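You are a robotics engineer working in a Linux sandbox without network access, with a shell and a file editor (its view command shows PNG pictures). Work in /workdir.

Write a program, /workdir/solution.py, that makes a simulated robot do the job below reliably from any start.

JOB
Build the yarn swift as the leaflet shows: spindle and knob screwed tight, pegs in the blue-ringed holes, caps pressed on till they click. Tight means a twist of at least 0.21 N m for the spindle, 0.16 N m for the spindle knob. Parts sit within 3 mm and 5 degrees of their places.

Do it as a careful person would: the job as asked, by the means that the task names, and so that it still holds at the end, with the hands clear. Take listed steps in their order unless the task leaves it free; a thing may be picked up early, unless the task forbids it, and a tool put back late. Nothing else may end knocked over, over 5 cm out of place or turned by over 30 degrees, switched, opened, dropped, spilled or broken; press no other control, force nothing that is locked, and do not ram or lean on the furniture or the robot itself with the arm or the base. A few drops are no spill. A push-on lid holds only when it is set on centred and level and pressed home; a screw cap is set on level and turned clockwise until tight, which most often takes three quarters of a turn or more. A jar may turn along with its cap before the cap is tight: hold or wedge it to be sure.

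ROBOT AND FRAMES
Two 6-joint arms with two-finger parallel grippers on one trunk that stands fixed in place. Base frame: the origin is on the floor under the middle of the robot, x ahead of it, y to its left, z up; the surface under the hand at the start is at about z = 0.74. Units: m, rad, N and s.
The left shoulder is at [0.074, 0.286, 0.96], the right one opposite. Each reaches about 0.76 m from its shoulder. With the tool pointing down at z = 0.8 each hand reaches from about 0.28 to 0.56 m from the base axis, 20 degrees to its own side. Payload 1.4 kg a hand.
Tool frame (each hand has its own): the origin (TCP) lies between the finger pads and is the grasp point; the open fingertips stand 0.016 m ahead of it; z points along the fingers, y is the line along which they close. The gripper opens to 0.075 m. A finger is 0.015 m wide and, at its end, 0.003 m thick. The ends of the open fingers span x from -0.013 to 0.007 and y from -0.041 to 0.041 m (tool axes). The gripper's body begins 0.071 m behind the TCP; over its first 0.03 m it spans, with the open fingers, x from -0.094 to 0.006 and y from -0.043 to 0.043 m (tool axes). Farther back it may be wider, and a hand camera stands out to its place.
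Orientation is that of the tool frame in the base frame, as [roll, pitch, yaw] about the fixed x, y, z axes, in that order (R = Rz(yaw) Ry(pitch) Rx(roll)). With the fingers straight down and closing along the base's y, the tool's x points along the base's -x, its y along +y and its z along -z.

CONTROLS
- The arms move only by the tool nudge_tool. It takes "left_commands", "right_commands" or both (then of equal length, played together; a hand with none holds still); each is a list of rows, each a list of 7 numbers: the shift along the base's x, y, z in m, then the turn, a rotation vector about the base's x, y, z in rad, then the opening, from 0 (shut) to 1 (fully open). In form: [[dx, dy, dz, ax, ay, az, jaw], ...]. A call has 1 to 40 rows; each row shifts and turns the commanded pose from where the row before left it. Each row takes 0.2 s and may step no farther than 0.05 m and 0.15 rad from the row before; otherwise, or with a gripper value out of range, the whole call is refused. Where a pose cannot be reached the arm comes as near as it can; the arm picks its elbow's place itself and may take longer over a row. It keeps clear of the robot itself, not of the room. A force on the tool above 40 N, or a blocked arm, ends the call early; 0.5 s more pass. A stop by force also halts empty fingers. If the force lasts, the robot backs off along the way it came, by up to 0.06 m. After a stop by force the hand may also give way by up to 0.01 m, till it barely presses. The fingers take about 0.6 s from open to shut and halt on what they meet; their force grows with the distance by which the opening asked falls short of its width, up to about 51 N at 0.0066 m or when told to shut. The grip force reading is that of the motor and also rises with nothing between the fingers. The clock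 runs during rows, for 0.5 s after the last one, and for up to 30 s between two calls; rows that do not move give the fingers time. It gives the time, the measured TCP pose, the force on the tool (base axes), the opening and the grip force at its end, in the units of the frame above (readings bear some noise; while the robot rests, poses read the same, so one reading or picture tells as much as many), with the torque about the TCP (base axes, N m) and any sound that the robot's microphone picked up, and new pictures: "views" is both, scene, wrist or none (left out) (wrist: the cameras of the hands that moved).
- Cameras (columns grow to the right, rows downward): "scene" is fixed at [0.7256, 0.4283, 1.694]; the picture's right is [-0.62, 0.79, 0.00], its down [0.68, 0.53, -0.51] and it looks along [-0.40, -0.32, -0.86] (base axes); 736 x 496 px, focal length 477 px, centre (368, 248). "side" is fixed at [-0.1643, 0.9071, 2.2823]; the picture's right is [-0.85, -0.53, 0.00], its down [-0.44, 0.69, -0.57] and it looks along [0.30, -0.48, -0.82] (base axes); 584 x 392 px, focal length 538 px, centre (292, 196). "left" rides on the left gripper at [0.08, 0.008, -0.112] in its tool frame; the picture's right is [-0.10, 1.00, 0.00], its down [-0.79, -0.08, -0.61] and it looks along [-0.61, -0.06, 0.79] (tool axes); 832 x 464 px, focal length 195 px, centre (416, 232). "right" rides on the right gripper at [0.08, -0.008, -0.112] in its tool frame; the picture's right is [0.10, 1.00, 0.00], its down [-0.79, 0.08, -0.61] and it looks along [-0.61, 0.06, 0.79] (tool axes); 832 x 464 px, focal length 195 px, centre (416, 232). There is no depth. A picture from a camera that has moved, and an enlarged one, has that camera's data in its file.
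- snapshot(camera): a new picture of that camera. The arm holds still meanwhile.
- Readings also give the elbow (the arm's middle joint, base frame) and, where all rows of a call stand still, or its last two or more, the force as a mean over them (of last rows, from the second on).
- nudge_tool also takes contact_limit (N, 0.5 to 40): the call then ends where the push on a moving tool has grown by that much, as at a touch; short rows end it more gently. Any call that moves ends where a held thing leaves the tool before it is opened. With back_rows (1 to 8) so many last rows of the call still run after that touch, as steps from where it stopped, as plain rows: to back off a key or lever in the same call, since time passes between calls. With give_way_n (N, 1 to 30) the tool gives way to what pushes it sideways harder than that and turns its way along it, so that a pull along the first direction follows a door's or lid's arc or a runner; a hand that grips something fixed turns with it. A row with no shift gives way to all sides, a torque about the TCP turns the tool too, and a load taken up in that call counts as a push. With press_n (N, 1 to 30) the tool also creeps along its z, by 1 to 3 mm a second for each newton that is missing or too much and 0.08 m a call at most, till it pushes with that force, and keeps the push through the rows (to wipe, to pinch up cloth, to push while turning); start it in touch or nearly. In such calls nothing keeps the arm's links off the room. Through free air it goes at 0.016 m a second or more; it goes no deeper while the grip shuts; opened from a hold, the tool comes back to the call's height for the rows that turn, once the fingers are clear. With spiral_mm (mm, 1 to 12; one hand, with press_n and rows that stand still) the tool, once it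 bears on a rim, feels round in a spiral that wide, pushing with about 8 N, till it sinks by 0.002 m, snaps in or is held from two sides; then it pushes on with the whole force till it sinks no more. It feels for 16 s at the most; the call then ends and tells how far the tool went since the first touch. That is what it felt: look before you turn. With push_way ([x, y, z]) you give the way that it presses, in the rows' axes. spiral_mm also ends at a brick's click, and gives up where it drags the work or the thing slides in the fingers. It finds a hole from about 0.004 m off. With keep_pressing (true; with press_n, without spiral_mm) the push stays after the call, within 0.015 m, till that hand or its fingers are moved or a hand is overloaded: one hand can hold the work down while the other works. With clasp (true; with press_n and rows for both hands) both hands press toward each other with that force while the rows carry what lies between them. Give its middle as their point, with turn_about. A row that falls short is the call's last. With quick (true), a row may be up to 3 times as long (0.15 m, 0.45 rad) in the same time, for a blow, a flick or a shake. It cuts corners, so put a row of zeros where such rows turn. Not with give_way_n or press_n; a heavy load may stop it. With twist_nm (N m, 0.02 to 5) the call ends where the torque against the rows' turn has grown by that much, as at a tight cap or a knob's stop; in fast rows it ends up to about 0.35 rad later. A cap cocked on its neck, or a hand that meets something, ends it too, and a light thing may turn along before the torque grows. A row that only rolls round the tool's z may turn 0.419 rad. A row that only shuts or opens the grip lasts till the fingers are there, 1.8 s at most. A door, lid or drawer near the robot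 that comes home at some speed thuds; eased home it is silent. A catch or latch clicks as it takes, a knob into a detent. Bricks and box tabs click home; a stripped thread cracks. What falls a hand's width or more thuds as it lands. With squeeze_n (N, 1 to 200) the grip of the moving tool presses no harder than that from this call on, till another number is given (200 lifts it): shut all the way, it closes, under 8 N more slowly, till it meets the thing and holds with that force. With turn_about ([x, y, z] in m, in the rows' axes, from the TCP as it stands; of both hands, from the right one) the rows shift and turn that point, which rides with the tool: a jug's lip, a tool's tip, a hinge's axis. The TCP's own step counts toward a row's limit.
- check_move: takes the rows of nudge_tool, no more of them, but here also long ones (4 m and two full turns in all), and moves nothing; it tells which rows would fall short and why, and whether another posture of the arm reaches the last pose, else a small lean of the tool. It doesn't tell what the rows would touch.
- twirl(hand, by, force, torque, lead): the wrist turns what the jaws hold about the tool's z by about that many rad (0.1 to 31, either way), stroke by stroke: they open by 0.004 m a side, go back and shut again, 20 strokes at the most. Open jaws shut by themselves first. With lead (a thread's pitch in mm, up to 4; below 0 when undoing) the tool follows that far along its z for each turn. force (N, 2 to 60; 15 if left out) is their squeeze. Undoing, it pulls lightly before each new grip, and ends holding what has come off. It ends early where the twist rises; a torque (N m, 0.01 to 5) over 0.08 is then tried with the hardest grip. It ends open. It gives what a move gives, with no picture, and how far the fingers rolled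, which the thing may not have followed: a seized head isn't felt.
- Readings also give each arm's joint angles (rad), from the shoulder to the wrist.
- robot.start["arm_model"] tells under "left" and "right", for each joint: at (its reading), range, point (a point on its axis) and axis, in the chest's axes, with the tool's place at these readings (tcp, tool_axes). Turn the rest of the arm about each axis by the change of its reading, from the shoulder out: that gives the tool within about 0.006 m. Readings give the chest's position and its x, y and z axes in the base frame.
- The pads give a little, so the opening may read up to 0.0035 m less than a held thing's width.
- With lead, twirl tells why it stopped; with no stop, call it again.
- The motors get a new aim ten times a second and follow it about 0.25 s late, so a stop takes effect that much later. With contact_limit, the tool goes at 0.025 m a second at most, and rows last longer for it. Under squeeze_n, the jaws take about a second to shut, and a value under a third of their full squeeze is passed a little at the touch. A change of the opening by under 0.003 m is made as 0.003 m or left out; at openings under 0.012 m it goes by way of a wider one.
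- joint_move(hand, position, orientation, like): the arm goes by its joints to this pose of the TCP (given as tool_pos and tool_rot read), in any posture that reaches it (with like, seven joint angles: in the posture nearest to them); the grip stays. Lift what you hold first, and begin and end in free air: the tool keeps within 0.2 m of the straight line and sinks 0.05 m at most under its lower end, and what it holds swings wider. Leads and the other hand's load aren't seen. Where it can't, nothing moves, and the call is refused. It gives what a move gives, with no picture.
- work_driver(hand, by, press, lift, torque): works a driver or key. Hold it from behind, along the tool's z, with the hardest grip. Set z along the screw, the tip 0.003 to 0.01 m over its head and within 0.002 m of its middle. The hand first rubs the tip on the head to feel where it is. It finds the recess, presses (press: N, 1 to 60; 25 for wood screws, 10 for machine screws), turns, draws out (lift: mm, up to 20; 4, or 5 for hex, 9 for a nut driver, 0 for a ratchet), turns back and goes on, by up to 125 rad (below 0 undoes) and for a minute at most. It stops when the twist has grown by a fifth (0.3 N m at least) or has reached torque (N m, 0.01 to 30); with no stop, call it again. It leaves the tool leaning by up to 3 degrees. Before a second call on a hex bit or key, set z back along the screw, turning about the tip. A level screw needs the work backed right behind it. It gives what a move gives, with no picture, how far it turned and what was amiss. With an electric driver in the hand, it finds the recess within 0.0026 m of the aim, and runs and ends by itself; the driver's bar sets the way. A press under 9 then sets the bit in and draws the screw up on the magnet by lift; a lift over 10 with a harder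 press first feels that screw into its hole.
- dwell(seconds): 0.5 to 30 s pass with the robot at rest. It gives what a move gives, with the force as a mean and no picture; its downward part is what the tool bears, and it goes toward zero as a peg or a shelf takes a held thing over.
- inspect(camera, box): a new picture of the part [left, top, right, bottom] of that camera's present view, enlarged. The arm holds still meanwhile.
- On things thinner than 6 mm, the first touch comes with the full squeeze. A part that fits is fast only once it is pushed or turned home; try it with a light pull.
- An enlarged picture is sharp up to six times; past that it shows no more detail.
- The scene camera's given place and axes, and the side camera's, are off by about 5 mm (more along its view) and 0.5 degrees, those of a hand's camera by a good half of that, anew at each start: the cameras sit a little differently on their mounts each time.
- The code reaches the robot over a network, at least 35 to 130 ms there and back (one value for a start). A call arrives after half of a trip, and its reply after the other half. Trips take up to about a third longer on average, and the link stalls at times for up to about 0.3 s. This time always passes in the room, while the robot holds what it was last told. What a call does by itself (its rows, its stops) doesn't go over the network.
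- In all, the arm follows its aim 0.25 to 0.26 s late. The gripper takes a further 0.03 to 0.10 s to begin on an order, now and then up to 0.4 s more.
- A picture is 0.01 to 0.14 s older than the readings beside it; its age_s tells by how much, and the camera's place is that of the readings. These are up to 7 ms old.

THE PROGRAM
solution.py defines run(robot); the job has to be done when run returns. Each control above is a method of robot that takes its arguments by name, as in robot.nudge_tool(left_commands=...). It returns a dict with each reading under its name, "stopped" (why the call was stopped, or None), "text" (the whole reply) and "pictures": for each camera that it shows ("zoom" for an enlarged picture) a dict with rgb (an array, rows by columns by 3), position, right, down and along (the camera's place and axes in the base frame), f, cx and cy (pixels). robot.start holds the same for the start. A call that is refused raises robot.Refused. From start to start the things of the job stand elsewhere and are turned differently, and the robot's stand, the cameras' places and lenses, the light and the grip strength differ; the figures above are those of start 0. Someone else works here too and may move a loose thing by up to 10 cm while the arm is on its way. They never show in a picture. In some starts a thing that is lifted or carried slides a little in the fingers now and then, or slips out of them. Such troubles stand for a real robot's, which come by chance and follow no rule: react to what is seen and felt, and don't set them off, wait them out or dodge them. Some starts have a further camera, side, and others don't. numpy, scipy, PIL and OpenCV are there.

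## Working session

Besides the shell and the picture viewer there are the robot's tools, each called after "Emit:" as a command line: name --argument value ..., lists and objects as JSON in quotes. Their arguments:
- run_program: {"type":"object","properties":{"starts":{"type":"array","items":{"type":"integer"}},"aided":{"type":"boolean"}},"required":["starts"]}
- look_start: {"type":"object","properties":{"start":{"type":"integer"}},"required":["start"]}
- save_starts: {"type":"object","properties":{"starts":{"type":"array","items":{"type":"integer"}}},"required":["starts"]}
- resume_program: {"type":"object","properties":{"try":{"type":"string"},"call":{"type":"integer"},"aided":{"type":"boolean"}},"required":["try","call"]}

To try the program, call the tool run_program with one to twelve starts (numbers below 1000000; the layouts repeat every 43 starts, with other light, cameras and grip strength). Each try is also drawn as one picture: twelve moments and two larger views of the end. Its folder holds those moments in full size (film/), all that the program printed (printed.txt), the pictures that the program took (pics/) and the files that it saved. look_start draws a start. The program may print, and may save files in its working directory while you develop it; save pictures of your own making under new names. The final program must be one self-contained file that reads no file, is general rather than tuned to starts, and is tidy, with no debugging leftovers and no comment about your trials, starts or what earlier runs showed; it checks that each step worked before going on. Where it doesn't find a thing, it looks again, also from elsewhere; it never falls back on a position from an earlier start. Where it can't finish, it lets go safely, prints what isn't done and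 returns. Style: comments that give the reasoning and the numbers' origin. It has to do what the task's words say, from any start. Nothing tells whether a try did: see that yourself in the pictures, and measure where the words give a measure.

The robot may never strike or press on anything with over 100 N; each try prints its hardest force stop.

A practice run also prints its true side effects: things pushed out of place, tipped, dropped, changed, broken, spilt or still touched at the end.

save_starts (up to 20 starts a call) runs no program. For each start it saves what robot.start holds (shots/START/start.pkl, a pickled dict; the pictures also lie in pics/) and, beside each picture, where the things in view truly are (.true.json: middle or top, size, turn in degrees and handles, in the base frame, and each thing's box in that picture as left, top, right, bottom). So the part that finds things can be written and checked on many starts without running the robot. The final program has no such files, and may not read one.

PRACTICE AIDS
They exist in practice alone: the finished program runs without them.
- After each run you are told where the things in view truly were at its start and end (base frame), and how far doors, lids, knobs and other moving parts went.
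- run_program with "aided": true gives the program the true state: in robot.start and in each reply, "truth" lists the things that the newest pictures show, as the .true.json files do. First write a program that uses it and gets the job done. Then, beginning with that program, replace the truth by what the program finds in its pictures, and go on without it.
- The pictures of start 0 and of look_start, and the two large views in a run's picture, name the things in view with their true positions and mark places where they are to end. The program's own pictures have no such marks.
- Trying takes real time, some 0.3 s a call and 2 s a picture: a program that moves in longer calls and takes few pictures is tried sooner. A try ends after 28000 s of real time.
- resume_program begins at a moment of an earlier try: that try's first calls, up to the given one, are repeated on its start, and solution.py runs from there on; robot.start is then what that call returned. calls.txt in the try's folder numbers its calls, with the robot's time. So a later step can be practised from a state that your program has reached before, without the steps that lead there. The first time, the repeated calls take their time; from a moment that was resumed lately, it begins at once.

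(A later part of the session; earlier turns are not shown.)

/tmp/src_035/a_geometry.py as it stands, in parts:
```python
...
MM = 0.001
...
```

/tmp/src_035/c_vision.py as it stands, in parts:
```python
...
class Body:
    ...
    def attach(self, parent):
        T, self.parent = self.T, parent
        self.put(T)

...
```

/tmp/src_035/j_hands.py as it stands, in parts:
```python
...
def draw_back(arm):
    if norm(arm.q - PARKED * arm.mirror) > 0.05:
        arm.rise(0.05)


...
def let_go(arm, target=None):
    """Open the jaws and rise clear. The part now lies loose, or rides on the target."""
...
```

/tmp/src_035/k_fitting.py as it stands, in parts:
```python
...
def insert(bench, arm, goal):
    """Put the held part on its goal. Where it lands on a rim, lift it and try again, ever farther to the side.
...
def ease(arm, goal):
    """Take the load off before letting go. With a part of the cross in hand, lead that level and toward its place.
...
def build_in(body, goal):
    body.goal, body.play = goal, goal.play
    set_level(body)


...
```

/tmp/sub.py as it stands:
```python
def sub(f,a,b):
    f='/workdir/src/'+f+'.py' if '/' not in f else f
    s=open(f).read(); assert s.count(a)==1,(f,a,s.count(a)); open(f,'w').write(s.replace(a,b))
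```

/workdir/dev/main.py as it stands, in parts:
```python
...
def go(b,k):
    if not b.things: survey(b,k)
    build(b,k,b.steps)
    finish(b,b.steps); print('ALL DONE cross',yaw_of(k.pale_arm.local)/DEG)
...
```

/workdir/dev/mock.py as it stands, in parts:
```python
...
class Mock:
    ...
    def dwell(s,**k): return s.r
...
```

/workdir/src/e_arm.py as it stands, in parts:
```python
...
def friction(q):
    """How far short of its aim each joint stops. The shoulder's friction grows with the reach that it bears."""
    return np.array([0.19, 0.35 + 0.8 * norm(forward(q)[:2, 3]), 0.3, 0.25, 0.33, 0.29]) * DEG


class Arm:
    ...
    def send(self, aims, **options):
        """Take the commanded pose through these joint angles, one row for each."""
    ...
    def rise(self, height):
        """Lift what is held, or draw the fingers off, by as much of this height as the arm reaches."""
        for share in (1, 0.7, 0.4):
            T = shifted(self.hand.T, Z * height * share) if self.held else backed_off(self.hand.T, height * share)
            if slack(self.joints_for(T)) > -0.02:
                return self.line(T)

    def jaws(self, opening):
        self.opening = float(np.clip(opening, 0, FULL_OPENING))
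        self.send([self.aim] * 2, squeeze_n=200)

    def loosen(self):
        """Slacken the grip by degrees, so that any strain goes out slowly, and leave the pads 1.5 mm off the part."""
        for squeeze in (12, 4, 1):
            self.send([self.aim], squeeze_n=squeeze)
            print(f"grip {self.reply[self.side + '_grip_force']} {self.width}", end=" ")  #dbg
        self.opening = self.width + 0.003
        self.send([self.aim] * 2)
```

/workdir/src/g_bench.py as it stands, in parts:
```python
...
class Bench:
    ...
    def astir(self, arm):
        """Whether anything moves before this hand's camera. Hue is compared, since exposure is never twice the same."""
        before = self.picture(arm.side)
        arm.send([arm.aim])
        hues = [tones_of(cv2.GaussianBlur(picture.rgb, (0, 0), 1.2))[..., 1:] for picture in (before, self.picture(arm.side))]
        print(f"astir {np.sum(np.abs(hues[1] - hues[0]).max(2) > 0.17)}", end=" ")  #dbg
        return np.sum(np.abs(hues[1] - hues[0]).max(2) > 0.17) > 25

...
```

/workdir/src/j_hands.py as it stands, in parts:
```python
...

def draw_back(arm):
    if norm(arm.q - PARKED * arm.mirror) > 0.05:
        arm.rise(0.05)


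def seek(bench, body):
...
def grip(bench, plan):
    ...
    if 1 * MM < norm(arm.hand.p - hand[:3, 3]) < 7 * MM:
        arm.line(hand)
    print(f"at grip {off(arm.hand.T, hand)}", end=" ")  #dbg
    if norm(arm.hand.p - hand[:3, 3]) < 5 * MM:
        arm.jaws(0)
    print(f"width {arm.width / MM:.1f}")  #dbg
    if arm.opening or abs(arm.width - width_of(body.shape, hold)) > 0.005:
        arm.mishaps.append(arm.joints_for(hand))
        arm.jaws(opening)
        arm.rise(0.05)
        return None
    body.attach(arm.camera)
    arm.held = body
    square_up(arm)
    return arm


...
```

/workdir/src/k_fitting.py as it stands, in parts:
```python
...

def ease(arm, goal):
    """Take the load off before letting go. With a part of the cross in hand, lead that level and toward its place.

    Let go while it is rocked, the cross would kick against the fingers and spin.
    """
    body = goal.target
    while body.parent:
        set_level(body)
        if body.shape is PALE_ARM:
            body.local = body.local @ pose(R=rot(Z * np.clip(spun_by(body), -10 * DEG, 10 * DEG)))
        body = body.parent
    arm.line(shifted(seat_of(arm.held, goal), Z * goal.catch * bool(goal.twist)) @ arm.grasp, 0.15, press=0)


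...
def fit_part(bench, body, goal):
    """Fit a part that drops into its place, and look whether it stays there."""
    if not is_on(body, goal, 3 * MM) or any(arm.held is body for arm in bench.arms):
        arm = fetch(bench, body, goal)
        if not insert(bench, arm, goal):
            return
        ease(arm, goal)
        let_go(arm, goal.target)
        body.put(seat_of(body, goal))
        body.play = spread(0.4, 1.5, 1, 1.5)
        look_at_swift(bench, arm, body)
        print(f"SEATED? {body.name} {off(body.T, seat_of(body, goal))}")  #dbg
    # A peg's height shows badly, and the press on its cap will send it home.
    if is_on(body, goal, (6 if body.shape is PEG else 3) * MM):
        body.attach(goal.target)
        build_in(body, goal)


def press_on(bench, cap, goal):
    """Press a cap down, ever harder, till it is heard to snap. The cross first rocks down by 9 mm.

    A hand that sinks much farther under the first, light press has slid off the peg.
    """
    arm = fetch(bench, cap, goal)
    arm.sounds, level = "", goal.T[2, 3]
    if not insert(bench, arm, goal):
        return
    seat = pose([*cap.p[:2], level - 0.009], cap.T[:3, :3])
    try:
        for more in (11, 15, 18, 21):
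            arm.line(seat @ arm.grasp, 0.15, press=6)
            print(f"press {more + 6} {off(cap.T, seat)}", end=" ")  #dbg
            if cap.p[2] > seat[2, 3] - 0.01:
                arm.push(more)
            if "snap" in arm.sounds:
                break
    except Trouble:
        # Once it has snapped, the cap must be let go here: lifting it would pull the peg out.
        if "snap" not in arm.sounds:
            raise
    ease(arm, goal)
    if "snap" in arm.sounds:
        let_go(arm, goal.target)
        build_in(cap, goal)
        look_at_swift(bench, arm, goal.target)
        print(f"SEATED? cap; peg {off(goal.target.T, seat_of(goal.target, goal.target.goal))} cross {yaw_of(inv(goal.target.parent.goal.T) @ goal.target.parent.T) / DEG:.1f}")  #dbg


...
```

```bash
cd /workdir; cat dev/dbg.py; cat /tmp/sub.py; cat /tmp/dryall.sh; ls dev
```

```text
# ---- development helpers
import os,pickle,time,glob,json
from PIL import Image
np.set_printoptions(precision=2,suppress=True,linewidth=170)
def off(A,B):
    d=step_between(B,A); return '('+' '.join(f'{v:.1f}' for v in d[:3]/MM)+' | '+' '.join(f'{v:.1f}' for v in d[3:]/DEG)+')'
def draw(picture,fitted,bodies,reach=1.5):
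    im=picture.rgb.clip(0,255).astype(np.uint8)
    for b in fitted:
        e=Edges(picture,b,bodies)
        if not len(e.local): continue
        e.search(reach*MM); _,miss,_=e.misses()
        ok=(np.abs(miss)<0.5*MM+0.8/e.scale)&(e.weight>0.1)
        for p,o,c in zip(picture.project(apply(b.T,e.local)),ok,e.unsure):
            cv2.circle(im,tuple(np.round((p-0.5)*16).astype(int)),18,((0,0,255) if c else (255,0,255)) if o else (255,0,0),-1,cv2.LINE_AA,4)
    return im
SHOTS=[0]
def shot(pictures,fitted,bodies,tag):
    SHOTS[0]+=1; ims=[draw(p,fitted,bodies) for p in pictures]; H=max(i.shape[0] for i in ims)
    Image.fromarray(np.hstack([np.pad(i,((0,H-i.shape[0]),(0,0),(0,0))) for i in ims])).save(f's{SHOTS[0]:03d}_{tag}.jpg',quality=80)
    print(f'[{SHOTS[0]}]',end=' ')
_SHAPES={k:v for k,v in list(globals().items()) if isinstance(v,Shape)}
_CLASSES={k:v for k,v in list(globals().items()) if isinstance(v,type) and k in('Body','Arm','Bench','Kit','Goal','Solid','Shape','Step')}
_FUNCS={k:globals()[k] for k in('lay_foot','fit_part','screw_on','press_on')}
def save_state(b,name):
    class P(pickle.Pickler):
        def persistent_id(s,o):
            if isinstance(o,Shape):
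                for k,v in _SHAPES.items():
                    if v is o: return k
                return 'none'
            if isinstance(o,type) and o.__name__ in _CLASSES: return o.__name__
            if callable(o) and getattr(o,'__name__','') in _FUNCS: return o.__name__
            if o is b.robot and o is not None: return 'robot'
            if isinstance(o,Picture) or (isinstance(o,dict) and 'rgb' in o): return 'none'
    with open(name+'.pkl','wb') as f: P(f).dump(b)
def load_state(robot,path):
    class U(pickle.Unpickler):
        def persistent_load(s,k): return robot if k=='robot' else None if k=='none' else {**_SHAPES,**_CLASSES,**_FUNCS}[k]
    b=U(open(path,'rb')).load()
    for a in b.arms: a.hand.shape=hand_shape(round(a.width/MM))
    n=int(path.split('_start')[1].split('/')[0]); d=sorted(glob.glob(f'/workdir/runs/*_start{n}/pics/000_scene.json'))[0][:-10]
    b.frames={c:Picture({**json.load(open(d+c+'.json')),'rgb':np.array(Image.open(d+c+'.png').convert('RGB'))},b.cameras[c],[]) for c in('scene','left','right')}
    return b
class Counted:
    def __init__(s,r): s.r=r; s.n=0; s.limit=10**6; s.start=r.start; s.Refused=r.Refused
    def __getattr__(s,k):
        f=getattr(s.r,k)
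        def g(**kw):
            s.n+=1
            if s.n>s.limit: raise SystemError('call budget')
            r=f(**kw)
            extra=[l for l in r['text'].split('\n')[1:] if not l.startswith(('left_','right_','chest ','clock','stops so far')) and 'joints allow' not in l and l.strip()] if k not in('snapshot','inspect') else []
            if r.get('stopped') or extra: print('   !',k,s.n,r.get('stopped'),'|'.join(extra)[:400])
            return r
        return g
import traceback
def here(): return int(os.path.basename(os.getcwd()).split('start')[1])
def resumed(robot,run,name):
    b=load_state(Counted(robot),f'/workdir/runs/{run}_start{here()}/{name}.pkl')
    b.robot.n=getattr(b,'ncalls',0); return b
def mark(b,name):
    b.ncalls=b.robot.n
    if name.startswith('step') and name.endswith('_0'): b.robot.limit=b.robot.n+(450 if name[4:-2] in('2','6') else 260)
    if name=='take': return save_state(b,f'take{b.ncalls}')
    save_state(b,name+(f'_{b.ncalls}' if os.path.exists(name+'.pkl') else '')); print(f'== {name} call {b.robot.n} t {max(a.reply["clock"] for a in b.arms):.0f} cpu {time.process_time():.0f}')
def guarded(b,f):
    try: f(b,b.kit)
    except Exception as e:
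        tb=traceback.extract_tb(e.__traceback__); print('CRASH',repr(e),' < '.join(f'{t.name}:{t.lineno}' for t in tb[::-1][:6])); mark(b,'crash')
def sub(f,a,b):
    f='/workdir/src/'+f+'.py' if '/' not in f else f
    s=open(f).read(); assert s.count(a)==1,(f,a,s.count(a)); open(f,'w').write(s.replace(a,b))
cd /workdir; export OMP_NUM_THREADS=1
echo "$@" | tr ' ' '\n' | xargs -P 2 -n 1 python dev/dry.py 2>&1 | cut -c1-420
__pycache__
build.sh
dbg.py
dry.py
lib.py
main.py
mock.py
relook.py
replay.py
surveys.py
util.py
```

```bash
cd /workdir; for s in 2 4 5 10 11 14 19; do echo "$s: $(grep -o '== step[0-9_]* call [0-9]*' runs/035_start$s/printed.txt | sed 's/== step//; s/ call /:/' | tr '\n' ' ')"; done; grep -c LOST runs/035_start*/printed.txt; grep -h "anew" runs/035_start*/printed.txt | cut -c1-200
```

```text
2: 0_0:21 0_1:24 0_2:28 1_0:28 2_0:67 3_0:249 4_0:291 5_0:330 6_0:372 7_0:571 8_0:607 9_0:644 10_0:680 11_0:717 12_0:767 13_0:803 14_0:840 15_0:896 
4: 0_0:21 1_0:43 2_0:81 3_0:244 4_0:282 5_0:319 6_0:356 7_0:541 8_0:578 9_0:632 10_0:668 11_0:703 11_1:706 11_2:710 12_0:755 12_0:813 13_1:845 14_0:880 15_0:921 
5: 0_0:21 1_0:42 2_0:79 2_1:96 2_2:103 3_0:283 4_0:321 5_0:360 6_0:399 7_0:580 8_0:617 9_0:654 10_0:690 11_0:723 12_0:760 13_0:810 14_0:847 15_0:883 
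10: 0_0:21 0_1:24 0_2:28 1_0:28 2_0:66 3_0:235 4_0:274 5_0:310 6_0:355 7_0:533 8_0:568 9_0:608 10_0:643 11_0:679 12_0:718 13_0:753 14_0:799 14_1:836 15_0:863 15_1:880 15_2:897 
11: 0_0:21 1_0:42 2_0:96 3_0:283 4_0:320 5_0:363 6_0:400 7_0:577 8_0:614 9_0:651 10_0:724 11_0:757 12_0:798 13_0:835 14_0:895 15_0:933 
14: 0_0:21 1_0:42 2_0:109 3_0:289 4_0:328 5_0:366 6_0:403 7_0:590 8_0:641 9_0:679 10_0:715 11_0:755 12_0:792 13_0:829 14_0:1034 15_0:1068 
19: 0_0:21 1_0:42 2_0:137 3_0:322 4_0:360 5_0:400 6_0:444 7_0:628 8_0:664 9_0:705 10_0:751 11_0:786 12_0:834 13_0:871 14_0:906 15_0:943 
runs/035_start10/printed.txt:1
runs/035_start11/printed.txt:0
runs/035_start14/printed.txt:0
runs/035_start19/printed.txt:0
runs/035_start2/printed.txt:1
runs/035_start4/printed.txt:1
runs/035_start5/printed.txt:0
runs/035_start9/printed.txt:4
```

```bash
cd /workdir; sed -n '/== step13_0/,/== step14_0/p' runs/035_start14/printed.txt | cut -c1-330
```

```text
== step13_0 call 829 t 1206 cpu 226
plan cap 5.7 stops 0 [('r', 17, 15, 2.3), ('r', 17, 15, 0.4)]
examine cap 0.95 (0.5 -0.4 0.3 | -0.0 -0.1 -0.2) tilt 0
[116] examine cap 0.95 (-0.1 -0.3 0.3 | 0.0 -0.0 0.0) tilt 0
[117] at grip (-1.5 -0.0 0.0 | 0.0 0.3 -0.1) width 28.6
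[118] cap 0.98/163 in hand (0.8 -0.1 -0.0 | -0.3 0.1 0.1) plan cap 0.4 stops 0 [('r', 0, 15, 0.4)]
== hover842 call 842 t 1226 cpu 229
cap 0.98/162 <l 0.81 (-0.0 -0.4 0.2)> [119] in hand (0.7 0.1 -0.1 | -0.9 -0.3 -0.3) miss (-1.0 2.7 11.4 | -0.1 -0.5 -0.0)
cap 0.98/164 <l 0.79 (-0.0 -0.4 0.3)> [120] in hand (0.7 0.1 -0.0 | -0.0 0.1 0.1) miss (-1.5 2.4 1.3 | -0.2 0.3 0.0)
cap 0.98/164 <l 0.83 (-0.1 -0.2 0.3)> [121] in hand (0.7 0.1 0.3 | -1.0 -0.2 -0.2) miss (1.1 0.5 0.5 | 0.5 -0.7 -0.0)
9:(-0.0 -0.3 6.5) 6:(0.8 0.8 5.9) 3:(0.6 1.0 4.4) 2:(0.3 -0.3 1.2) cap 0.98/162 <l 0.64 (-0.0 -0.2 0.2)> [122] in hand (0.6 0.1 0.2 | 0.7 -0.1 -0.1) LEFT [ 0.13 -0.49  7.  ]
cap 0.98/173 <l 0.79 (0.1 -0.2 0.1)> [123] in hand (0.7 0.1 0.1 | -1.4 -0.2 -0.1) miss (-1.0 -0.5 2.8 | 0.8 -0.0 0.0)
9:(0.1 0.2 8.7) 6:(0.3 -0.6 3.2) 3:(0.2 -0.5 3.1) 2:(0.5 1.0 -0.1) cap 0.98/162 <l 0.69 (-0.1 -0.5 0.6)> [124] in hand (0.6 0.1 -0.4 | 1.5 0.0 -0.0) LEFT [-0.21 -0.8   6.85]
cap 0.97/163 <l 0.79 (0.0 -0.2 0.2)> [125] in hand (0.7 0.0 0.2 | -0.6 -0.2 -0.2) miss (0.9 0.0 0.1 | -1.3 0.4 0.0)
9:(0.3 -1.0 7.3) 6:(0.1 0.4 4.6) 3:(0.5 0.4 1.3) 2:(0.1 -0.7 0.7) cap 0.98/162 <l 0.63 (-0.4 -0.9 0.9)> [126] in hand (0.7 0.1 -0.8 | 1.5 0.0 -0.0) LEFT [-0.73 -0.48  7.18]
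cap 0.98/164 <l 0.80 (0.0 -0.2 0.3)> [127] in hand (0.6 0.0 0.7 | -1.7 -0.3 -0.3) miss (-0.9 0.7 1.7 | 0.2 0.1 0.0)
9:(0.7 0.5 9.2) 6:(0.8 0.9 8.2) 3:(0.4 0.4 5.2) 2:(0.5 -0.3 1.8) cap 0.98/162 <l 0.69 (-0.2 -0.6 0.6)> [128] in hand (0.7 0.0 -0.3 | 1.6 0.0 -0.0) LEFT [ 0.09 -1.6   7.01]
cap 0.98/164 <l 0.81 (0.1 -0.1 0.1)> [129] in hand (0.7 0.0 0.5 | -1.3 -0.2 -0.2) miss (2.9 0.2 1.8 | -0.4 0.1 0.0)
cap 0.98/171 <l 0.85 (-0.0 -0.2 0.2)> [130] in hand (0.7 0.1 0.0 | -0.2 -0.2 -0.2) miss (2.4 0.2 0.9 | 0.2 -0.2 -0.0)
cap 0.97/174 <l 0.78 (0.0 -0.1 0.1)> [131] in hand (0.7 0.1 0.2 | -0.6 -0.2 -0.1) miss (0.3 1.0 0.7 | 1.0 -0.4 -0.0)
9:(0.5 -0.2 8.4) 6:(-0.4 -0.3 3.9) 3:(0.5 0.8 2.5) 2:(-0.8 -1.1 0.6) cap 0.95/162 <l 0.68 (-0.2 -0.6 0.6)> [132] in hand (0.7 0.0 -0.5 | 2.1 0.1 0.1) LEFT [-0.03  0.55  7.1 ]
cap 0.96/161 <l 0.78 (-0.1 -0.2 0.3)> [133] in hand (0.6 0.0 0.4 | -0.5 -0.2 -0.2) miss (-2.3 -0.8 0.8 | -1.6 0.8 0.0)
cap 0.98/171 <l 0.79 (-0.0 -0.1 0.1)> [134] in hand (0.7 0.0 0.2 | -0.9 -0.2 -0.2) miss (-0.5 1.2 2.2 | 1.1 -0.4 -0.0)
9:(0.3 0.0 9.8) 6:(0.4 0.4 7.5) 3:(0.7 0.6 5.5) 2:(-0.4 0.4 0.7) cap 0.97/162 <l 0.66 (-0.2 -0.5 0.5)> [135] in hand (0.7 0.1 -0.4 | 1.0 -0.0 -0.0) LEFT [ 0.77 -1.96  6.95]
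cap 0.98/161 <l 0.80 (-0.1 -0.3 0.3)> [136] in hand (0.7 0.0 0.1 | 0.1 -0.2 -0.2) miss (1.8 -0.4 0.5 | -1.7 0.4 0.0)
9:(-0.2 -0.4 8.6) 6:(0.4 0.8 5.8) 3:(0.1 0.0 1.5) 2:(-0.3 -0.9 2.0) cap 0.98/160 <l 0.68 (-0.1 -0.4 0.3)> [137] in hand (0.7 0.0 -0.1 | 0.6 -0.0 -0.0) LEFT [-0.55 -0.52  7.04]
cap 0.98/169 <l 0.78 (-0.1 -0.4 0.4)> [138] in hand (0.7 0.0 0.0 | -0.9 -0.2 -0.2) miss (0.4 -1.7 4.6 | 0.5 -0.1 -0.0)
cap 0.98/174 <l 0.79 (0.0 0.1 -0.0)> [139] in hand (0.7 0.1 0.8 | -1.5 -0.3 -0.3) miss (0.9 0.2 0.1 | 1.3 -0.5 -0.0)
9:(-0.0 0.5 9.3) 6:(-0.6 -0.2 6.1) 3:(0.2 1.1 2.5) 2:(-0.5 -0.5 1.1) cap 0.95/168 <l 0.72 (-0.1 -0.2 0.2)> [140] in hand (0.7 0.0 -0.4 | 1.8 -0.0 -0.0) LEFT [0.03 0.95 7.02]
cap 0.96/171 <l 0.78 (-0.0 -0.0 0.1)> [141] in hand (0.7 0.0 0.1 | -0.9 -0.3 -0.3) miss (-2.0 3.0 2.1 | -0.6 0.4 0.0)
cap 0.97/174 <l 0.79 (0.0 -0.0 0.1)> [142] in hand (0.7 0.1 0.3 | -1.1 -0.2 -0.2) miss (-0.5 2.5 -0.5 | 0.4 -0.2 -0.0)
cap 0.98/169 <l 0.78 (-0.1 -0.3 0.3)> [143] in hand (0.7 0.0 -0.4 | 1.4 -0.1 -0.1) miss (-0.7 0.8 -0.6 | -0.8 0.4 0.0)
9:(0.0 -0.7 7.0) 6:(-0.0 -0.6 5.8) 3:(0.1 0.0 2.9) 2:(-0.3 0.4 -0.1) cap 0.97/168 <l 0.67 (0.0 0.0 0.0)> [144] in hand (0.7 -0.0 0.2 | 0.4 -0.1 -0.1) LEFT [-0.96 -1.84  6.95]
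cap 0.97/171 <l 0.79 (0.0 0.1 0.0)> [145] in hand (0.7 0.1 0.2 | -1.2 -0.3 -0.3) miss (3.4 0.8 2.8 | 0.6 -0.5 -0.0)
cap 0.97/173 <l 0.78 (0.0 -0.1 0.1)> [146] in hand (0.7 0.1 0.3 | -0.5 -0.2 -0.2) miss (2.1 -0.1 2.7 | 0.7 -0.5 -0.0)
cap 0.96/168 <l 0.78 (-0.1 -0.3 0.2)> [147] in hand (0.7 -0.1 -0.4 | 2.2 0.0 0.0) miss (-1.3 -1.3 -0.3 | -2.0 1.1 0.0)
cap 0.96/168 <l 0.78 (0.1 0.2 -0.0)> [148] in hand (0.6 0.1 0.3 | -0.6 -0.2 -0.2) miss (-0.7 -0.3 1.7 | 0.8 -0.1 -0.0)
9:(-0.4 -0.2 8.0) 6:(-0.2 0.0 5.9) 3:(0.6 0.9 3.7) 2:(-0.2 0.1 1.5) cap 0.97/167 <l 0.65 (-0.0 -0.0 0.1)> [149] in hand (0.7 0.0 0.0 | 0.1 -0.1 -0.1) LEFT [-0.18  1.35  6.91]
cap 0.98/169 <l 0.74 (0.1 0.1 -0.0)> [150] in hand (0.7 0.1 0.2 | -1.2 -0.2 -0.2) miss (-1.5 -0.8 0.2 | 0.5 -0.3 -0.0)
9:(0.1 0.1 7.3) 6:(0.3 0.2 5.6) 3:(0.4 1.0 4.7) 2:(-0.2 -1.2 0.0) cap 0.95/168 <l 0.72 (-0.1 -0.1 -0.0)> [151] in hand (0.7 -0.1 -0.1 | 2.4 0.0 0.0) LEFT [ 2.6   0.01 -1.12]
press 17 (0.8 1.7 0.1 | 0.3 -0.1 -0.1)    ! nudge_tool 1028 None heard: snap
 <l 0.74 [152] SEATED? cap; peg (-0.1 -0.3 0.1 | 0.0 0.2 0.0) cross -0.5
== step14_0 call 1034 t 1378 cpu 292
```

```bash
cd /workdir; sed -n '/== step1_0/,/== step2_0/p' runs/035_start19/printed.txt | cut -c1-330
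```

```text
[5] == step1_0 call 42 t 100 cpu 77
plan dark foot 6.6 stops 0 [('l', 24, 1, 0.5), ('l', 24, 0, 3.1)]
examine dark foot 0.83 (-0.1 -0.1 0.3 | -1.1 0.0 0.0) tilt 0
[6] examine dark foot 0.72 (0.3 0.3 -0.0 | 0.0 -0.0 -0.0) tilt 0
[7] at grip (-2.0 0.1 -2.3 | -0.2 0.5 -0.0) width 39.8
[8] dark foot 0.76/192 in hand (0.0 -0.1 -0.0 | 0.4 -0.2 0.2) plan dark foot 2.9 stops 0 [('l', 0, 0, 2.9)]
AMISS (-4.9 0.7 -9.6 | 0.7 0.9 0.1)
== hover56 call 56 t 122 cpu 80
dark foot 0.82/182 <r 0.86 (-0.3 0.9 -3.8)> [9] in hand (0.6 0.3 -0.2 | -0.6 0.0 0.3) miss (-4.9 3.9 -4.2 | 2.0 0.4 0.1)
dark foot 0.88/178 <r 0.86 (-0.1 0.1 0.2)> [10] in hand (0.2 0.0 0.0 | 0.1 0.1 0.3) miss (2.6 -0.3 3.0 | 0.0 -0.1 -0.2)
dark foot 0.90/175 <r 0.86 (-0.1 0.3 0.0)> [11] in hand (0.1 0.0 -0.0 | 0.0 0.1 0.4) miss (3.3 -0.9 4.4 | -0.2 -0.3 -0.1)
dark foot 0.88/178 <r 0.86 (-0.1 0.3 0.2)> [12] in hand (0.3 -0.0 -0.0 | 0.1 0.2 0.3) miss (3.1 -0.9 4.3 | -0.1 -0.3 -0.0)
dark foot 0.87/179 <r 0.86 (-0.1 0.1 0.1)> [13] in hand (0.2 -0.1 0.0 | 0.0 0.1 0.3) miss (2.2 -0.2 3.2 | -0.2 -0.4 -0.0)
27:(-0.3 1.7 21.4) 24:(2.3 -1.7 28.7) 21:(2.1 -1.7 25.0) 13:(1.3 -1.0 22.3) dark foot 0.87/173 <s 0.61 (0.0 -0.1 0.1)> [14] in hand (0.1 0.0 -0.2 | 0.0 0.1 0.3) LEFT [-0.68  3.16 25.12]
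dark foot 0.88/176 <s 0.63 (-0.1 -0.1 -0.0)> [15] in hand (0.1 0.0 -0.0 | -0.3 0.1 0.4) miss (1.0 -0.5 6.2 | 0.0 -0.5 -0.3)
dark foot 0.88/177 <r 0.85 (-0.0 0.1 -0.1)> [16] in hand (0.3 0.0 0.0 | 0.1 0.1 0.3) miss (-1.3 2.0 -3.9 | 0.1 0.1 0.2)
AMISS (3.0 -1.6 7.7 | -0.7 -0.5 -0.1)
dark foot 0.86/177 <r 0.86 (-0.2 0.2 0.2)> [17] in hand (0.3 0.1 -0.1 | -0.1 0.2 0.4) miss (3.0 -2.4 8.0 | -0.5 -0.6 0.1)
dark foot 0.87/176 <s 0.61 (-0.1 0.0 -0.2)> [18] in hand (0.2 -0.3 0.1 | 0.6 0.2 0.4) miss (-1.0 0.8 -4.5 | 0.0 0.7 -0.3)
dark foot 0.88/173 <s 0.63 (-0.1 -0.0 -0.1)> [19] in hand (0.1 0.1 -0.1 | -0.2 0.1 0.4) miss (0.9 1.8 -2.6 | 0.3 -0.3 0.1)
27:(0.7 -0.0 28.2) 24:(1.6 -1.4 24.8) 21:(1.6 -1.8 24.7) 13:(0.4 -1.5 22.6) dark foot 0.89/174 <s 0.61 (-0.0 0.2 0.1)> [20] in hand (0.1 -0.0 0.1 | 0.1 0.1 0.4) LEFT [-0.55  2.4  25.23]
AMISS (3.7 -1.2 5.0 | -0.3 -0.4 0.6)
dark foot 0.89/174 <r 0.86 (-0.1 0.1 0.0)> [21] in hand (0.2 0.2 -0.1 | -0.2 0.2 0.3) miss (0.5 0.6 4.9 | 0.3 -0.5 0.5)
dark foot 0.90/173 <s 0.62 (-0.2 -0.0 -0.1)> [22] in hand (0.2 -0.2 0.0 | 0.4 0.2 0.4) miss (-0.1 -1.5 -1.8 | -0.2 0.3 -0.3)
27:(0.4 0.7 26.9) 24:(-1.1 2.0 19.1) 21:(-1.2 1.2 16.7) 13:(-1.5 0.5 8.7) 5:(-1.0 0.7 -0.4) 0:(-0.9 1.0 -1.0) dark foot 0.86/152 <s 0.61 (-0.1 -0.3 -0.5)> [23] in hand (-0.2 1.1 -1.4 | 0.5 -0.1 0.1) LEFT [ 0.01 -0.28  1.34]
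 <s 0.80 [24] SEATED? dark foot (-0.1 -0.2 -0.1 | -0.2 0.3 -0.2)
== step2_0 call 137 t 182 cpu 106
```

```bash
cd /workdir/runs/035_start14; python3 -c "
from PIL import Image
ims=[Image.open(f's{n}_look.jpg') for n in (121,122,151)]
print([i.size for i in ims])
W=max(i.size[0] for i in ims)
out=Image.new('RGB',(W-832,464*3))
for k,i in enumerate(ims): out.paste(i.crop((832,0,W,464)),(0,464*k))
out.save('/tmp/m.png')"
```

```text
[(2496, 464), (2496, 464), (2496, 464)]
```

View /tmp/m.png

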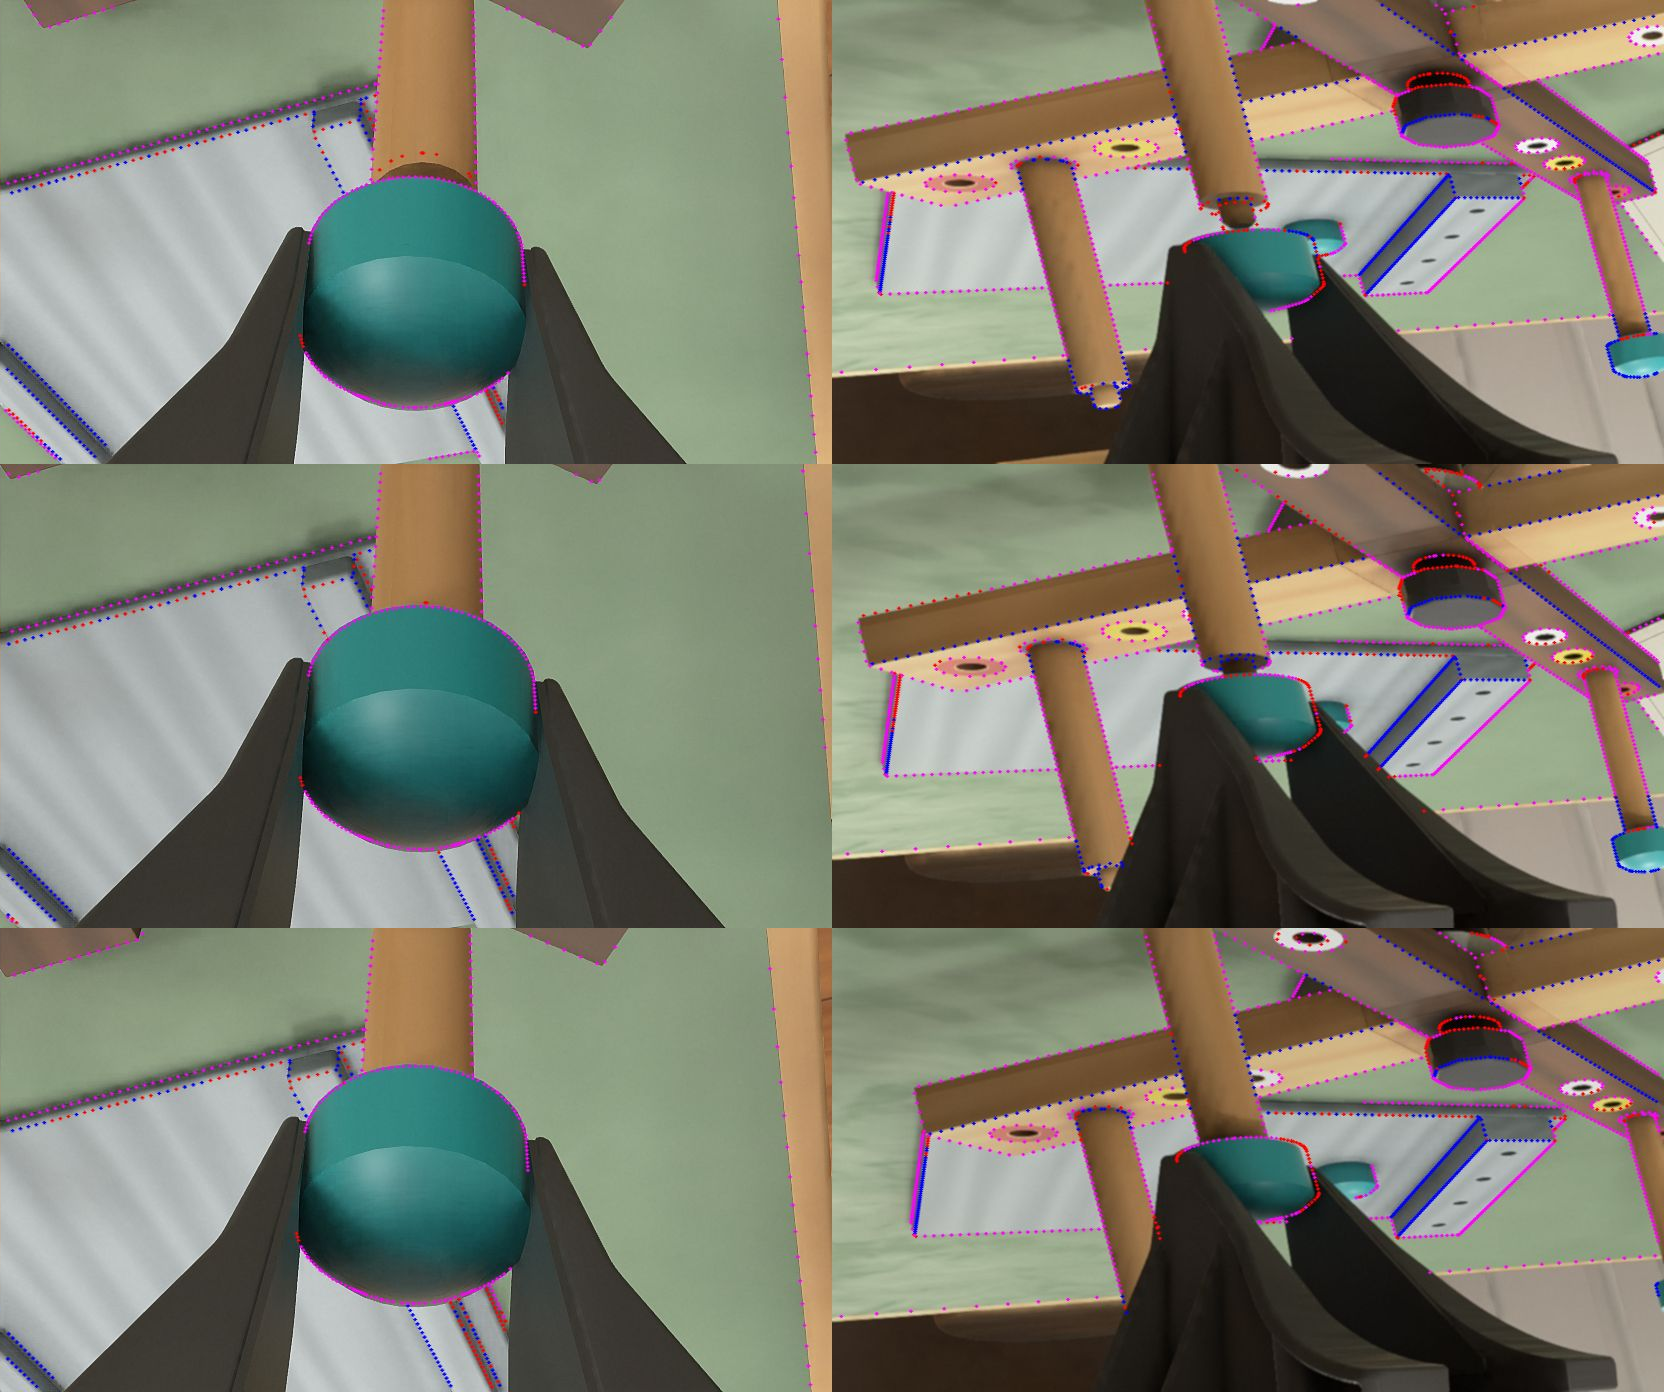

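```bash
cd /workdir; cat > /tmp/e.py <<'EOF'
exec(open('/tmp/sub.py').read())
sub('e_arm','''            self.send([self.aim], squeeze_n=squeeze)
            print(f"grip {self.reply[self.side + '_grip_force']} {self.width}", end=" ")  #dbg
        self.opening = self.width + 0.003
        self.send([self.aim] * 2)
''','''            self.send([self.aim], squeeze_n=squeeze)
        self.opening = self.width + 0.003
        self.send([self.aim] * 2)
        # Held to 1 N, the fingers barely overcome their own friction.
        self.jaws(self.opening)
        print(f"cage {self.width / MM:.1f}", end=" ")  #dbg
''')
sub('j_hands','''def draw_back(arm):
''','''def draw_back(arm):
    """Move the hand away from where it worked. What it grips without meaning to carry it is let go first."""
    if not arm.held and not arm.opening:
        arm.jaws(arm.width + 0.01)
''')
sub('k_fitting','''def ease(arm, goal):
    """Take the load off before letting go. With a part of the cross in hand, lead that level and toward its place.
''','''def ease(arm, goal, height=0):
    """Take the load off before letting go, at this height over the goal. The cross is led level and toward its place.
''')
sub('k_fitting','Z * goal.catch * bool(goal.twist)) @ arm.grasp, 0.15, press=0)','Z * height) @ arm.grasp, 0.15, press=0)')
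sub('k_fitting','''        if not insert(bench, arm, goal):
            return
        ease(arm, goal)
        let_go(arm, goal.target)
    arm, stroke''','''        if not insert(bench, arm, goal):
            return
        ease(arm, goal, goal.catch)
        let_go(arm, goal.target)
    arm, stroke''')
sub('k_fitting','''def press_on(bench, cap, goal):''','''def leave_cap(bench, arm):
    """Let go of a capped peg. It is top-heavy: after a jolt it swings in its hole, spins the cross and may hop out.

    So the fingers stay close round the cap, and stop it again, till it is seen to stand still.
    """
    arm.held = None
    arm.loosen()
    for _ in range(4):
        if not bench.astir(arm):
            break
        arm.jaws(0)
        arm.loosen()
    arm.jaws(0.04)
    arm.rise(0.04)
    for _ in range(10):
        if not bench.astir(arm):
            break
        bench.robot.dwell(seconds=3)


def press_on(bench, cap, goal):''')
sub('k_fitting','''    ease(arm, goal)
    if "snap" in arm.sounds:
        let_go(arm, goal.target)
        build_in(cap, goal)
''','''    # Coming up from under load, the hand stays about 3 mm short.
    ease(arm, goal, 0.003)
    if "snap" in arm.sounds:
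        cap.attach(goal.target)
        build_in(cap, goal)
        leave_cap(bench, arm)
''')
sub('k_fitting','''    arm.jaws(opening)
    arm.rise(0.04)
    return False''','''    leave_cap(bench, arm)
    return False''')
EOF
python3 /tmp/e.py; cat src/a_geometry.py src/b_shapes.py
```

```text
import collections
import functools
import itertools

import cv2
import numpy as np
from scipy.spatial import ConvexHull
from scipy.spatial.transform import Rotation

MM = 0.001
DEG = np.pi / 180
X, Y, Z = np.eye(3)


class Trouble(Exception):
    """A step can't be done."""


class Lost(Exception):
    """The body given with it has left the fingers, or is no longer where it was."""


# ---------------------------------------------------------------- poses (4 x 4 matrices)

def rot(vector):
    return cv2.Rodrigues(np.asarray(vector, float))[0]


def rotvec(R):
    return Rotation.from_matrix(R).as_rotvec()


def unit(v):
    return v / (np.linalg.norm(v, axis=-1, keepdims=True) + 1e-12)


def norm(v):
    return float(np.linalg.norm(v))


def angle(a, b):
    return float(np.arccos(np.clip(unit(a) @ unit(b), -1, 1)))


def wrap(a, period=2 * np.pi):
    return (a + period / 2) % period - period / 2


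def swing(a, b):
    """The smallest turn that takes direction a to direction b."""
    return rot(unit(np.cross(a, b)) * angle(a, b))


def pose(p=(0, 0, 0), R=np.eye(3)):
    T = np.eye(4)
    T[:3, :3], T[:3, 3] = R, p
    return T


def flat(p, yaw=0.0):
    return pose(p, rot(Z * yaw))


def yaw_of(T):
    return float(np.arctan2(T[1, 0], T[0, 0]))


def inv(T):
    return pose(-T[:3, :3].T @ T[:3, 3], T[:3, :3].T)


def apply(T, points):
    return np.asarray(points) @ T[:3, :3].T + T[:3, 3]


def shifted(T, shift):
    return pose(T[:3, 3] + shift, T[:3, :3])


def turned(T, R, about):
    return pose(about + R @ (T[:3, 3] - about), R @ T[:3, :3])


def stepped(T, step):
    """T after a step: a shift, then a turn about T's origin, both in the outer frame's axes."""
    return pose(T[:3, 3] + step[:3], rot(step[3:]) @ T[:3, :3])


def step_between(A, B):
    return np.r_[B[:3, 3] - A[:3, 3], rotvec(B[:3, :3] @ A[:3, :3].T)]


def backed_off(hands, distance):
    """The hands' poses so far back along the most upward way on which their fingers pass what is between them."""
    across, hands = hands[..., :3, 1], hands.copy()
    hands[..., :3, 3] += distance * unit(Z - across * across[..., 2:])
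    return hands


def spread(xy, z, tilt, yaw):
    """A pose's covariance from its standard deviations in mm and degrees."""
    return np.diag(np.array([xy * MM, xy * MM, z * MM, tilt * DEG, tilt * DEG, yaw * DEG]) ** 2)


# ---------------------------------------------------------------- shapes
# All sizes are in mm and were measured in enlarged pictures of the parts.

# Each colour as log brightness against the table's mat, log(red / green) and log(green / blue).
COLOURS = {
    "mat": (0.0, -0.09, 0.2), "pale": (0.05, 0.16, 0.34), "dark": (-0.45, 0.22, 0.21),
    "grey": (0.05, -0.02, 0.02), "black": (-0.8, 0.01, 0.03), "steel": (0.1, 0.01, 0.03),
    "white": (0.33, 0.01, 0.03), "teal": (-0.1, -0.62, 0.01), "hole": (-1.3, 0.2, 0.2),
    "red": (-0.2, 0.53, 0.12), "blue": (-0.04, -0.15, -0.23), "yellow": (0.13, 0.03, 0.44),
    "paper": (0.25, 0.04, 0.09),
}
COLOUR = {name: i for i, name in enumerate(COLOURS)}
PALETTE = np.array(list(COLOURS.values()))


class Solid:
    """A convex piece of one colour: its faces as planes, its edges with the faces that meet there."""

    def __init__(self, corners, colour):
        self.corners = np.asarray(corners, float) * MM
        self.colour = COLOUR.get(colour, -1)
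        hull = ConvexHull(self.corners)
        _, first, face = np.unique(hull.equations.round(6) + 0.0, axis=0, return_index=True, return_inverse=True)
        self.planes = hull.equations[first]
        edges = [(*np.delete(triangle, k), face[i], face[j])
                 for i, triangle in enumerate(hull.simplices)
                 for k, j in enumerate(hull.neighbors[i]) if i < j and face[i] != face[j]]
        a, b, self.face_a, self.face_b = np.array(edges).T
        self.starts, self.ends = self.corners[a], self.corners[b]
        self.sharp = np.sum(self.planes[self.face_a, :3] * self.planes[self.face_b, :3], 1) < np.cos(50 * DEG)
        self.middle = (self.corners.min(0) + self.corners.max(0)) / 2
        self.radius = np.linalg.norm(self.corners - self.middle, axis=1).max()

    def height(self, points):
        """How far the points lie outside each face's plane."""
        return points @ self.planes[:, :3].T + self.planes[:, 3]

    def hit(self, eye, rays):
        """How far along each unit ray the solid begins (inf for a miss), and on which face."""
        rate = rays @ self.planes[:, :3].T
        t = -self.height(eye) / np.where(np.abs(rate) < 1e-9, 1e-9, rate)
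        entry = np.where(rate < 0, t, -np.inf)
        near = entry.max(1)
        met = (near > 0) & (near < np.where(rate >= 0, t, np.inf).min(1))
        return np.where(met, near, np.inf), entry.argmax(1)


def box(xs, ys, zs, colour):
    return Solid(list(itertools.product(xs, ys, zs)), colour)


def lathe(profile, colour, sides=32):
    """A turned piece about z from its (radius, height) profile."""
    turn = np.arange(sides) * 2 * np.pi / sides
    return Solid([(r * np.cos(a), r * np.sin(a), z) for r, z in profile for a in turn], colour)


def rod(radius, z0, z1, colour, sides=32):
    return lathe([(radius, z0), (radius, z1)], colour, sides)


class Shape:
    """Solids, and circles on them: (x, z, radius, +1 if seen from above else -1, inner, outer colour)."""

    def __init__(self, solids, circles=(), is_round=False, weight=0.0):
        self.solids, self.circles, self.is_round, self.weight = solids, circles, is_round, weight
        self.corners = np.vstack([solid.corners for solid in solids])
        self.low, self.high = self.corners.min(0), self.corners.max(0)
        self.middle = (self.low + self.high) / 2
        self.radius = np.linalg.norm(self.corners - self.middle, axis=1).max()

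    def points(self):
        """Points on the edges, some 6 mm apart, to test for contact with."""
        points = np.vstack([np.linspace(a, b, int(norm(b - a) / 0.006) + 2)
                            for solid in self.solids for a, b in zip(solid.starts, solid.ends)])
        points = np.vstack([self.corners, points])
        return points[np.unique(np.round(points / 0.004), axis=0, return_index=True)[1]]

    def filling(self):
        """Points spread evenly through the shape, and their colours."""
        points = np.random.default_rng(0).uniform(self.low, self.high, (20000, 3))
        inside = np.array([(solid.height(points).max(1) < 0) & (solid.colour >= 0) for solid in self.solids])
        chosen = np.flatnonzero(inside.any(0))[:int(np.clip(self.radius / MM * 1.5, 80, 1000))]
        return points[chosen], np.array([solid.colour for solid in self.solids])[inside.argmax(0)[chosen]]

    def bulk(self):
        """The middle of what has the main colour."""
        points, colours = self.filling
        return points[colours == np.bincount(colours).argmax()].mean(0)

    def gap(self, points, enough):
        """The least distance of the points from the shape, up to enough; a little short beside its edges."""
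        points = points[np.all((points > self.low - enough) & (points < self.high + enough), 1)]
        return min([enough] + [solid.height(points).max(1).min() for solid in self.solids if len(points)])


def lapped_bar(length, width, height, colour, notch_up, hole=0.0, rings=False, extra=()):
    """A bar along x, its origin under its middle. The half-lap notch has 0.4 mm of play a side."""
    ys, notch = (-width / 2, width / 2), width / 2 + 0.4
    web = (0, height / 2) if notch_up else (height / 2, height)
    solids = [box((-length / 2, -notch), ys, (0, height), colour), box((notch, length / 2), ys, (0, height), colour),
              box((-notch, notch), ys, web, colour), *extra]
    circles = [(0, web[1], hole, 1, "hole", colour)] if hole else []
    if rings:
        for side, (x, ring) in itertools.product((-1, 1), ((90, "white"), (120, "yellow"), (150, "blue"), (180, "red"))):
            circles += [(side * x, height, 9.6, 1, ring, colour), (side * x, height, 4.4, 1, "hole", ring)]
    return Shape(solids, circles, weight=1.5)


PALE_FOOT = lapped_bar(280, 40, 24, "pale", True, extra=[rod(3.8, 12, 38, "steel", 16)])
DARK_FOOT = lapped_bar(280, 40, 24, "dark", False, hole=4.6)
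PALE_ARM = lapped_bar(400, 36, 20, "pale", True, hole=6.6, rings=True)
DARK_ARM = lapped_bar(400, 36, 20, "dark", False, hole=6.6, rings=True)
BLUE_HOLES = np.array([(-150, 0, 6), (150, 0, 6)]) * MM
SPINDLE = Shape([lathe([(14.6, 0), (15.7, 1.1), (15.7, 18)], "black"), lathe([(6, 18), (6, 49.8), (4.8, 51)], "steel", 24),
                 lathe([(3.9, 51), (3.9, 61.8), (2.7, 63)], "steel", 16)], is_round=True)
BUSH = Shape([rod(22, 0, 12, "white", 48)], [(0, 12, 6.4, 1, "grey", "white")], is_round=True)
KNOB = Shape([rod(11, 0, 8, "black"), lathe([(17.9, 8), (17.9, 21.2), (16.7, 22)], "black", 10)], is_round=True)
PEG = Shape([lathe([(2.5, 0), (4, 1.5), (4, 14)], "pale", 16), rod(7.8, 14, 109, "pale", 24),
             lathe([(4, 109), (4, 115.8), (2.8, 117)], "pale", 16)], is_round=True)
TENON = 14 * MM
CAP = Shape([lathe([(15, 0), (15, 14), (11, 17.5), (5, 19.6)], "teal")], is_round=True)
RACK = Shape([box((-140, 140), (-100, 100), (0, 8), "grey"), box((90, 130), (-100, 100), (8, 24), "grey")])
RACK_PLATE = 8 * MM
RACK_HOLES = np.array([(110, y, 10) for y in (-75, -25, 25, 75)]) * MM
FULL_RACK = Shape(RACK.solids + [Solid((solid.corners + hole) / MM, "pale") for hole in RACK_HOLES for solid in PEG.solids[1:2]])
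REST = Shape([box((-110, 110), (-100, 100), (0, 6), "grey"), box((-98, -82), (-100, 100), (6, 16), "grey"),
              box((82, 98), (-100, 100), (6, 16), "grey")])
TABLE = Shape([box((-386, 386), (-626, 626), (-20, 0), "mat"), box((-398, 398), (-638, 638), (-20, -0.3), "pale")])
LEAFLET = Shape([Solid([(x + back, y, z) for x, z in ((0, 0), (150, 262)) for back in (0, 5) for y in (-210, 210)], "paper"),
                 Solid([(x, y, z) for x, z in ((10, 0), (195, 0), (130, 210)) for y in (-205, 205)], None)])


# The point between the pads, 7.5 mm short of the fingertips, that is brought onto a part's axis.
PAD = np.array([-1, 0, 7]) * MM


@functools.cache
def hand_shape(opening_mm):
    """Fingers, body and camera in the tool frame. A finger is a wedge: (z, back x, front x, thickness)."""
    cuts = ((14.5, -6, 5, 3), (-13, -26, 6, 7.5), (-45, -46, 7, 23), (-72, -90, 8, 24))
    solids = [Solid([(x, side * (opening_mm / 2 + y), z) for z, back, front, thick in pair
                     for x in (back, front) for y in (0, thick)], "black")
              for side in (-1, 1) for pair in zip(cuts, cuts[1:])]
    return Shape(solids + [box((-94, 7), (-46, 46), (-90, -66), "black"), box((-77, -11), (-33, 33), (-200, -90), None),
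                           box((66, 94), (-21, 21), (-128, -100), None), box((-11, 80), (-15, 15), (-160, -115), None)])


# The arm's links and the robot's stand, a little larger than they look; check_move gave the stand's extent.
LINK_SHAPES = [Shape([rod(45, -30, 294, None, 8)]), Shape([rod(52, -30, 282, None, 8)]),
               Shape([box((-38, 38), (-45, 45), (-35, 107), None), box((-100, -38), (-36, 36), (35, 108), None)])]
STAND = Shape([box((-150, 168), (-460, 460), (-190, -103), None), box((-60, 50), (-60, 60), (-103, 500), None),
               *(box((10, 110), (y - 50, y + 50), (-103, 40), None) for y in (-300, 300))])
```

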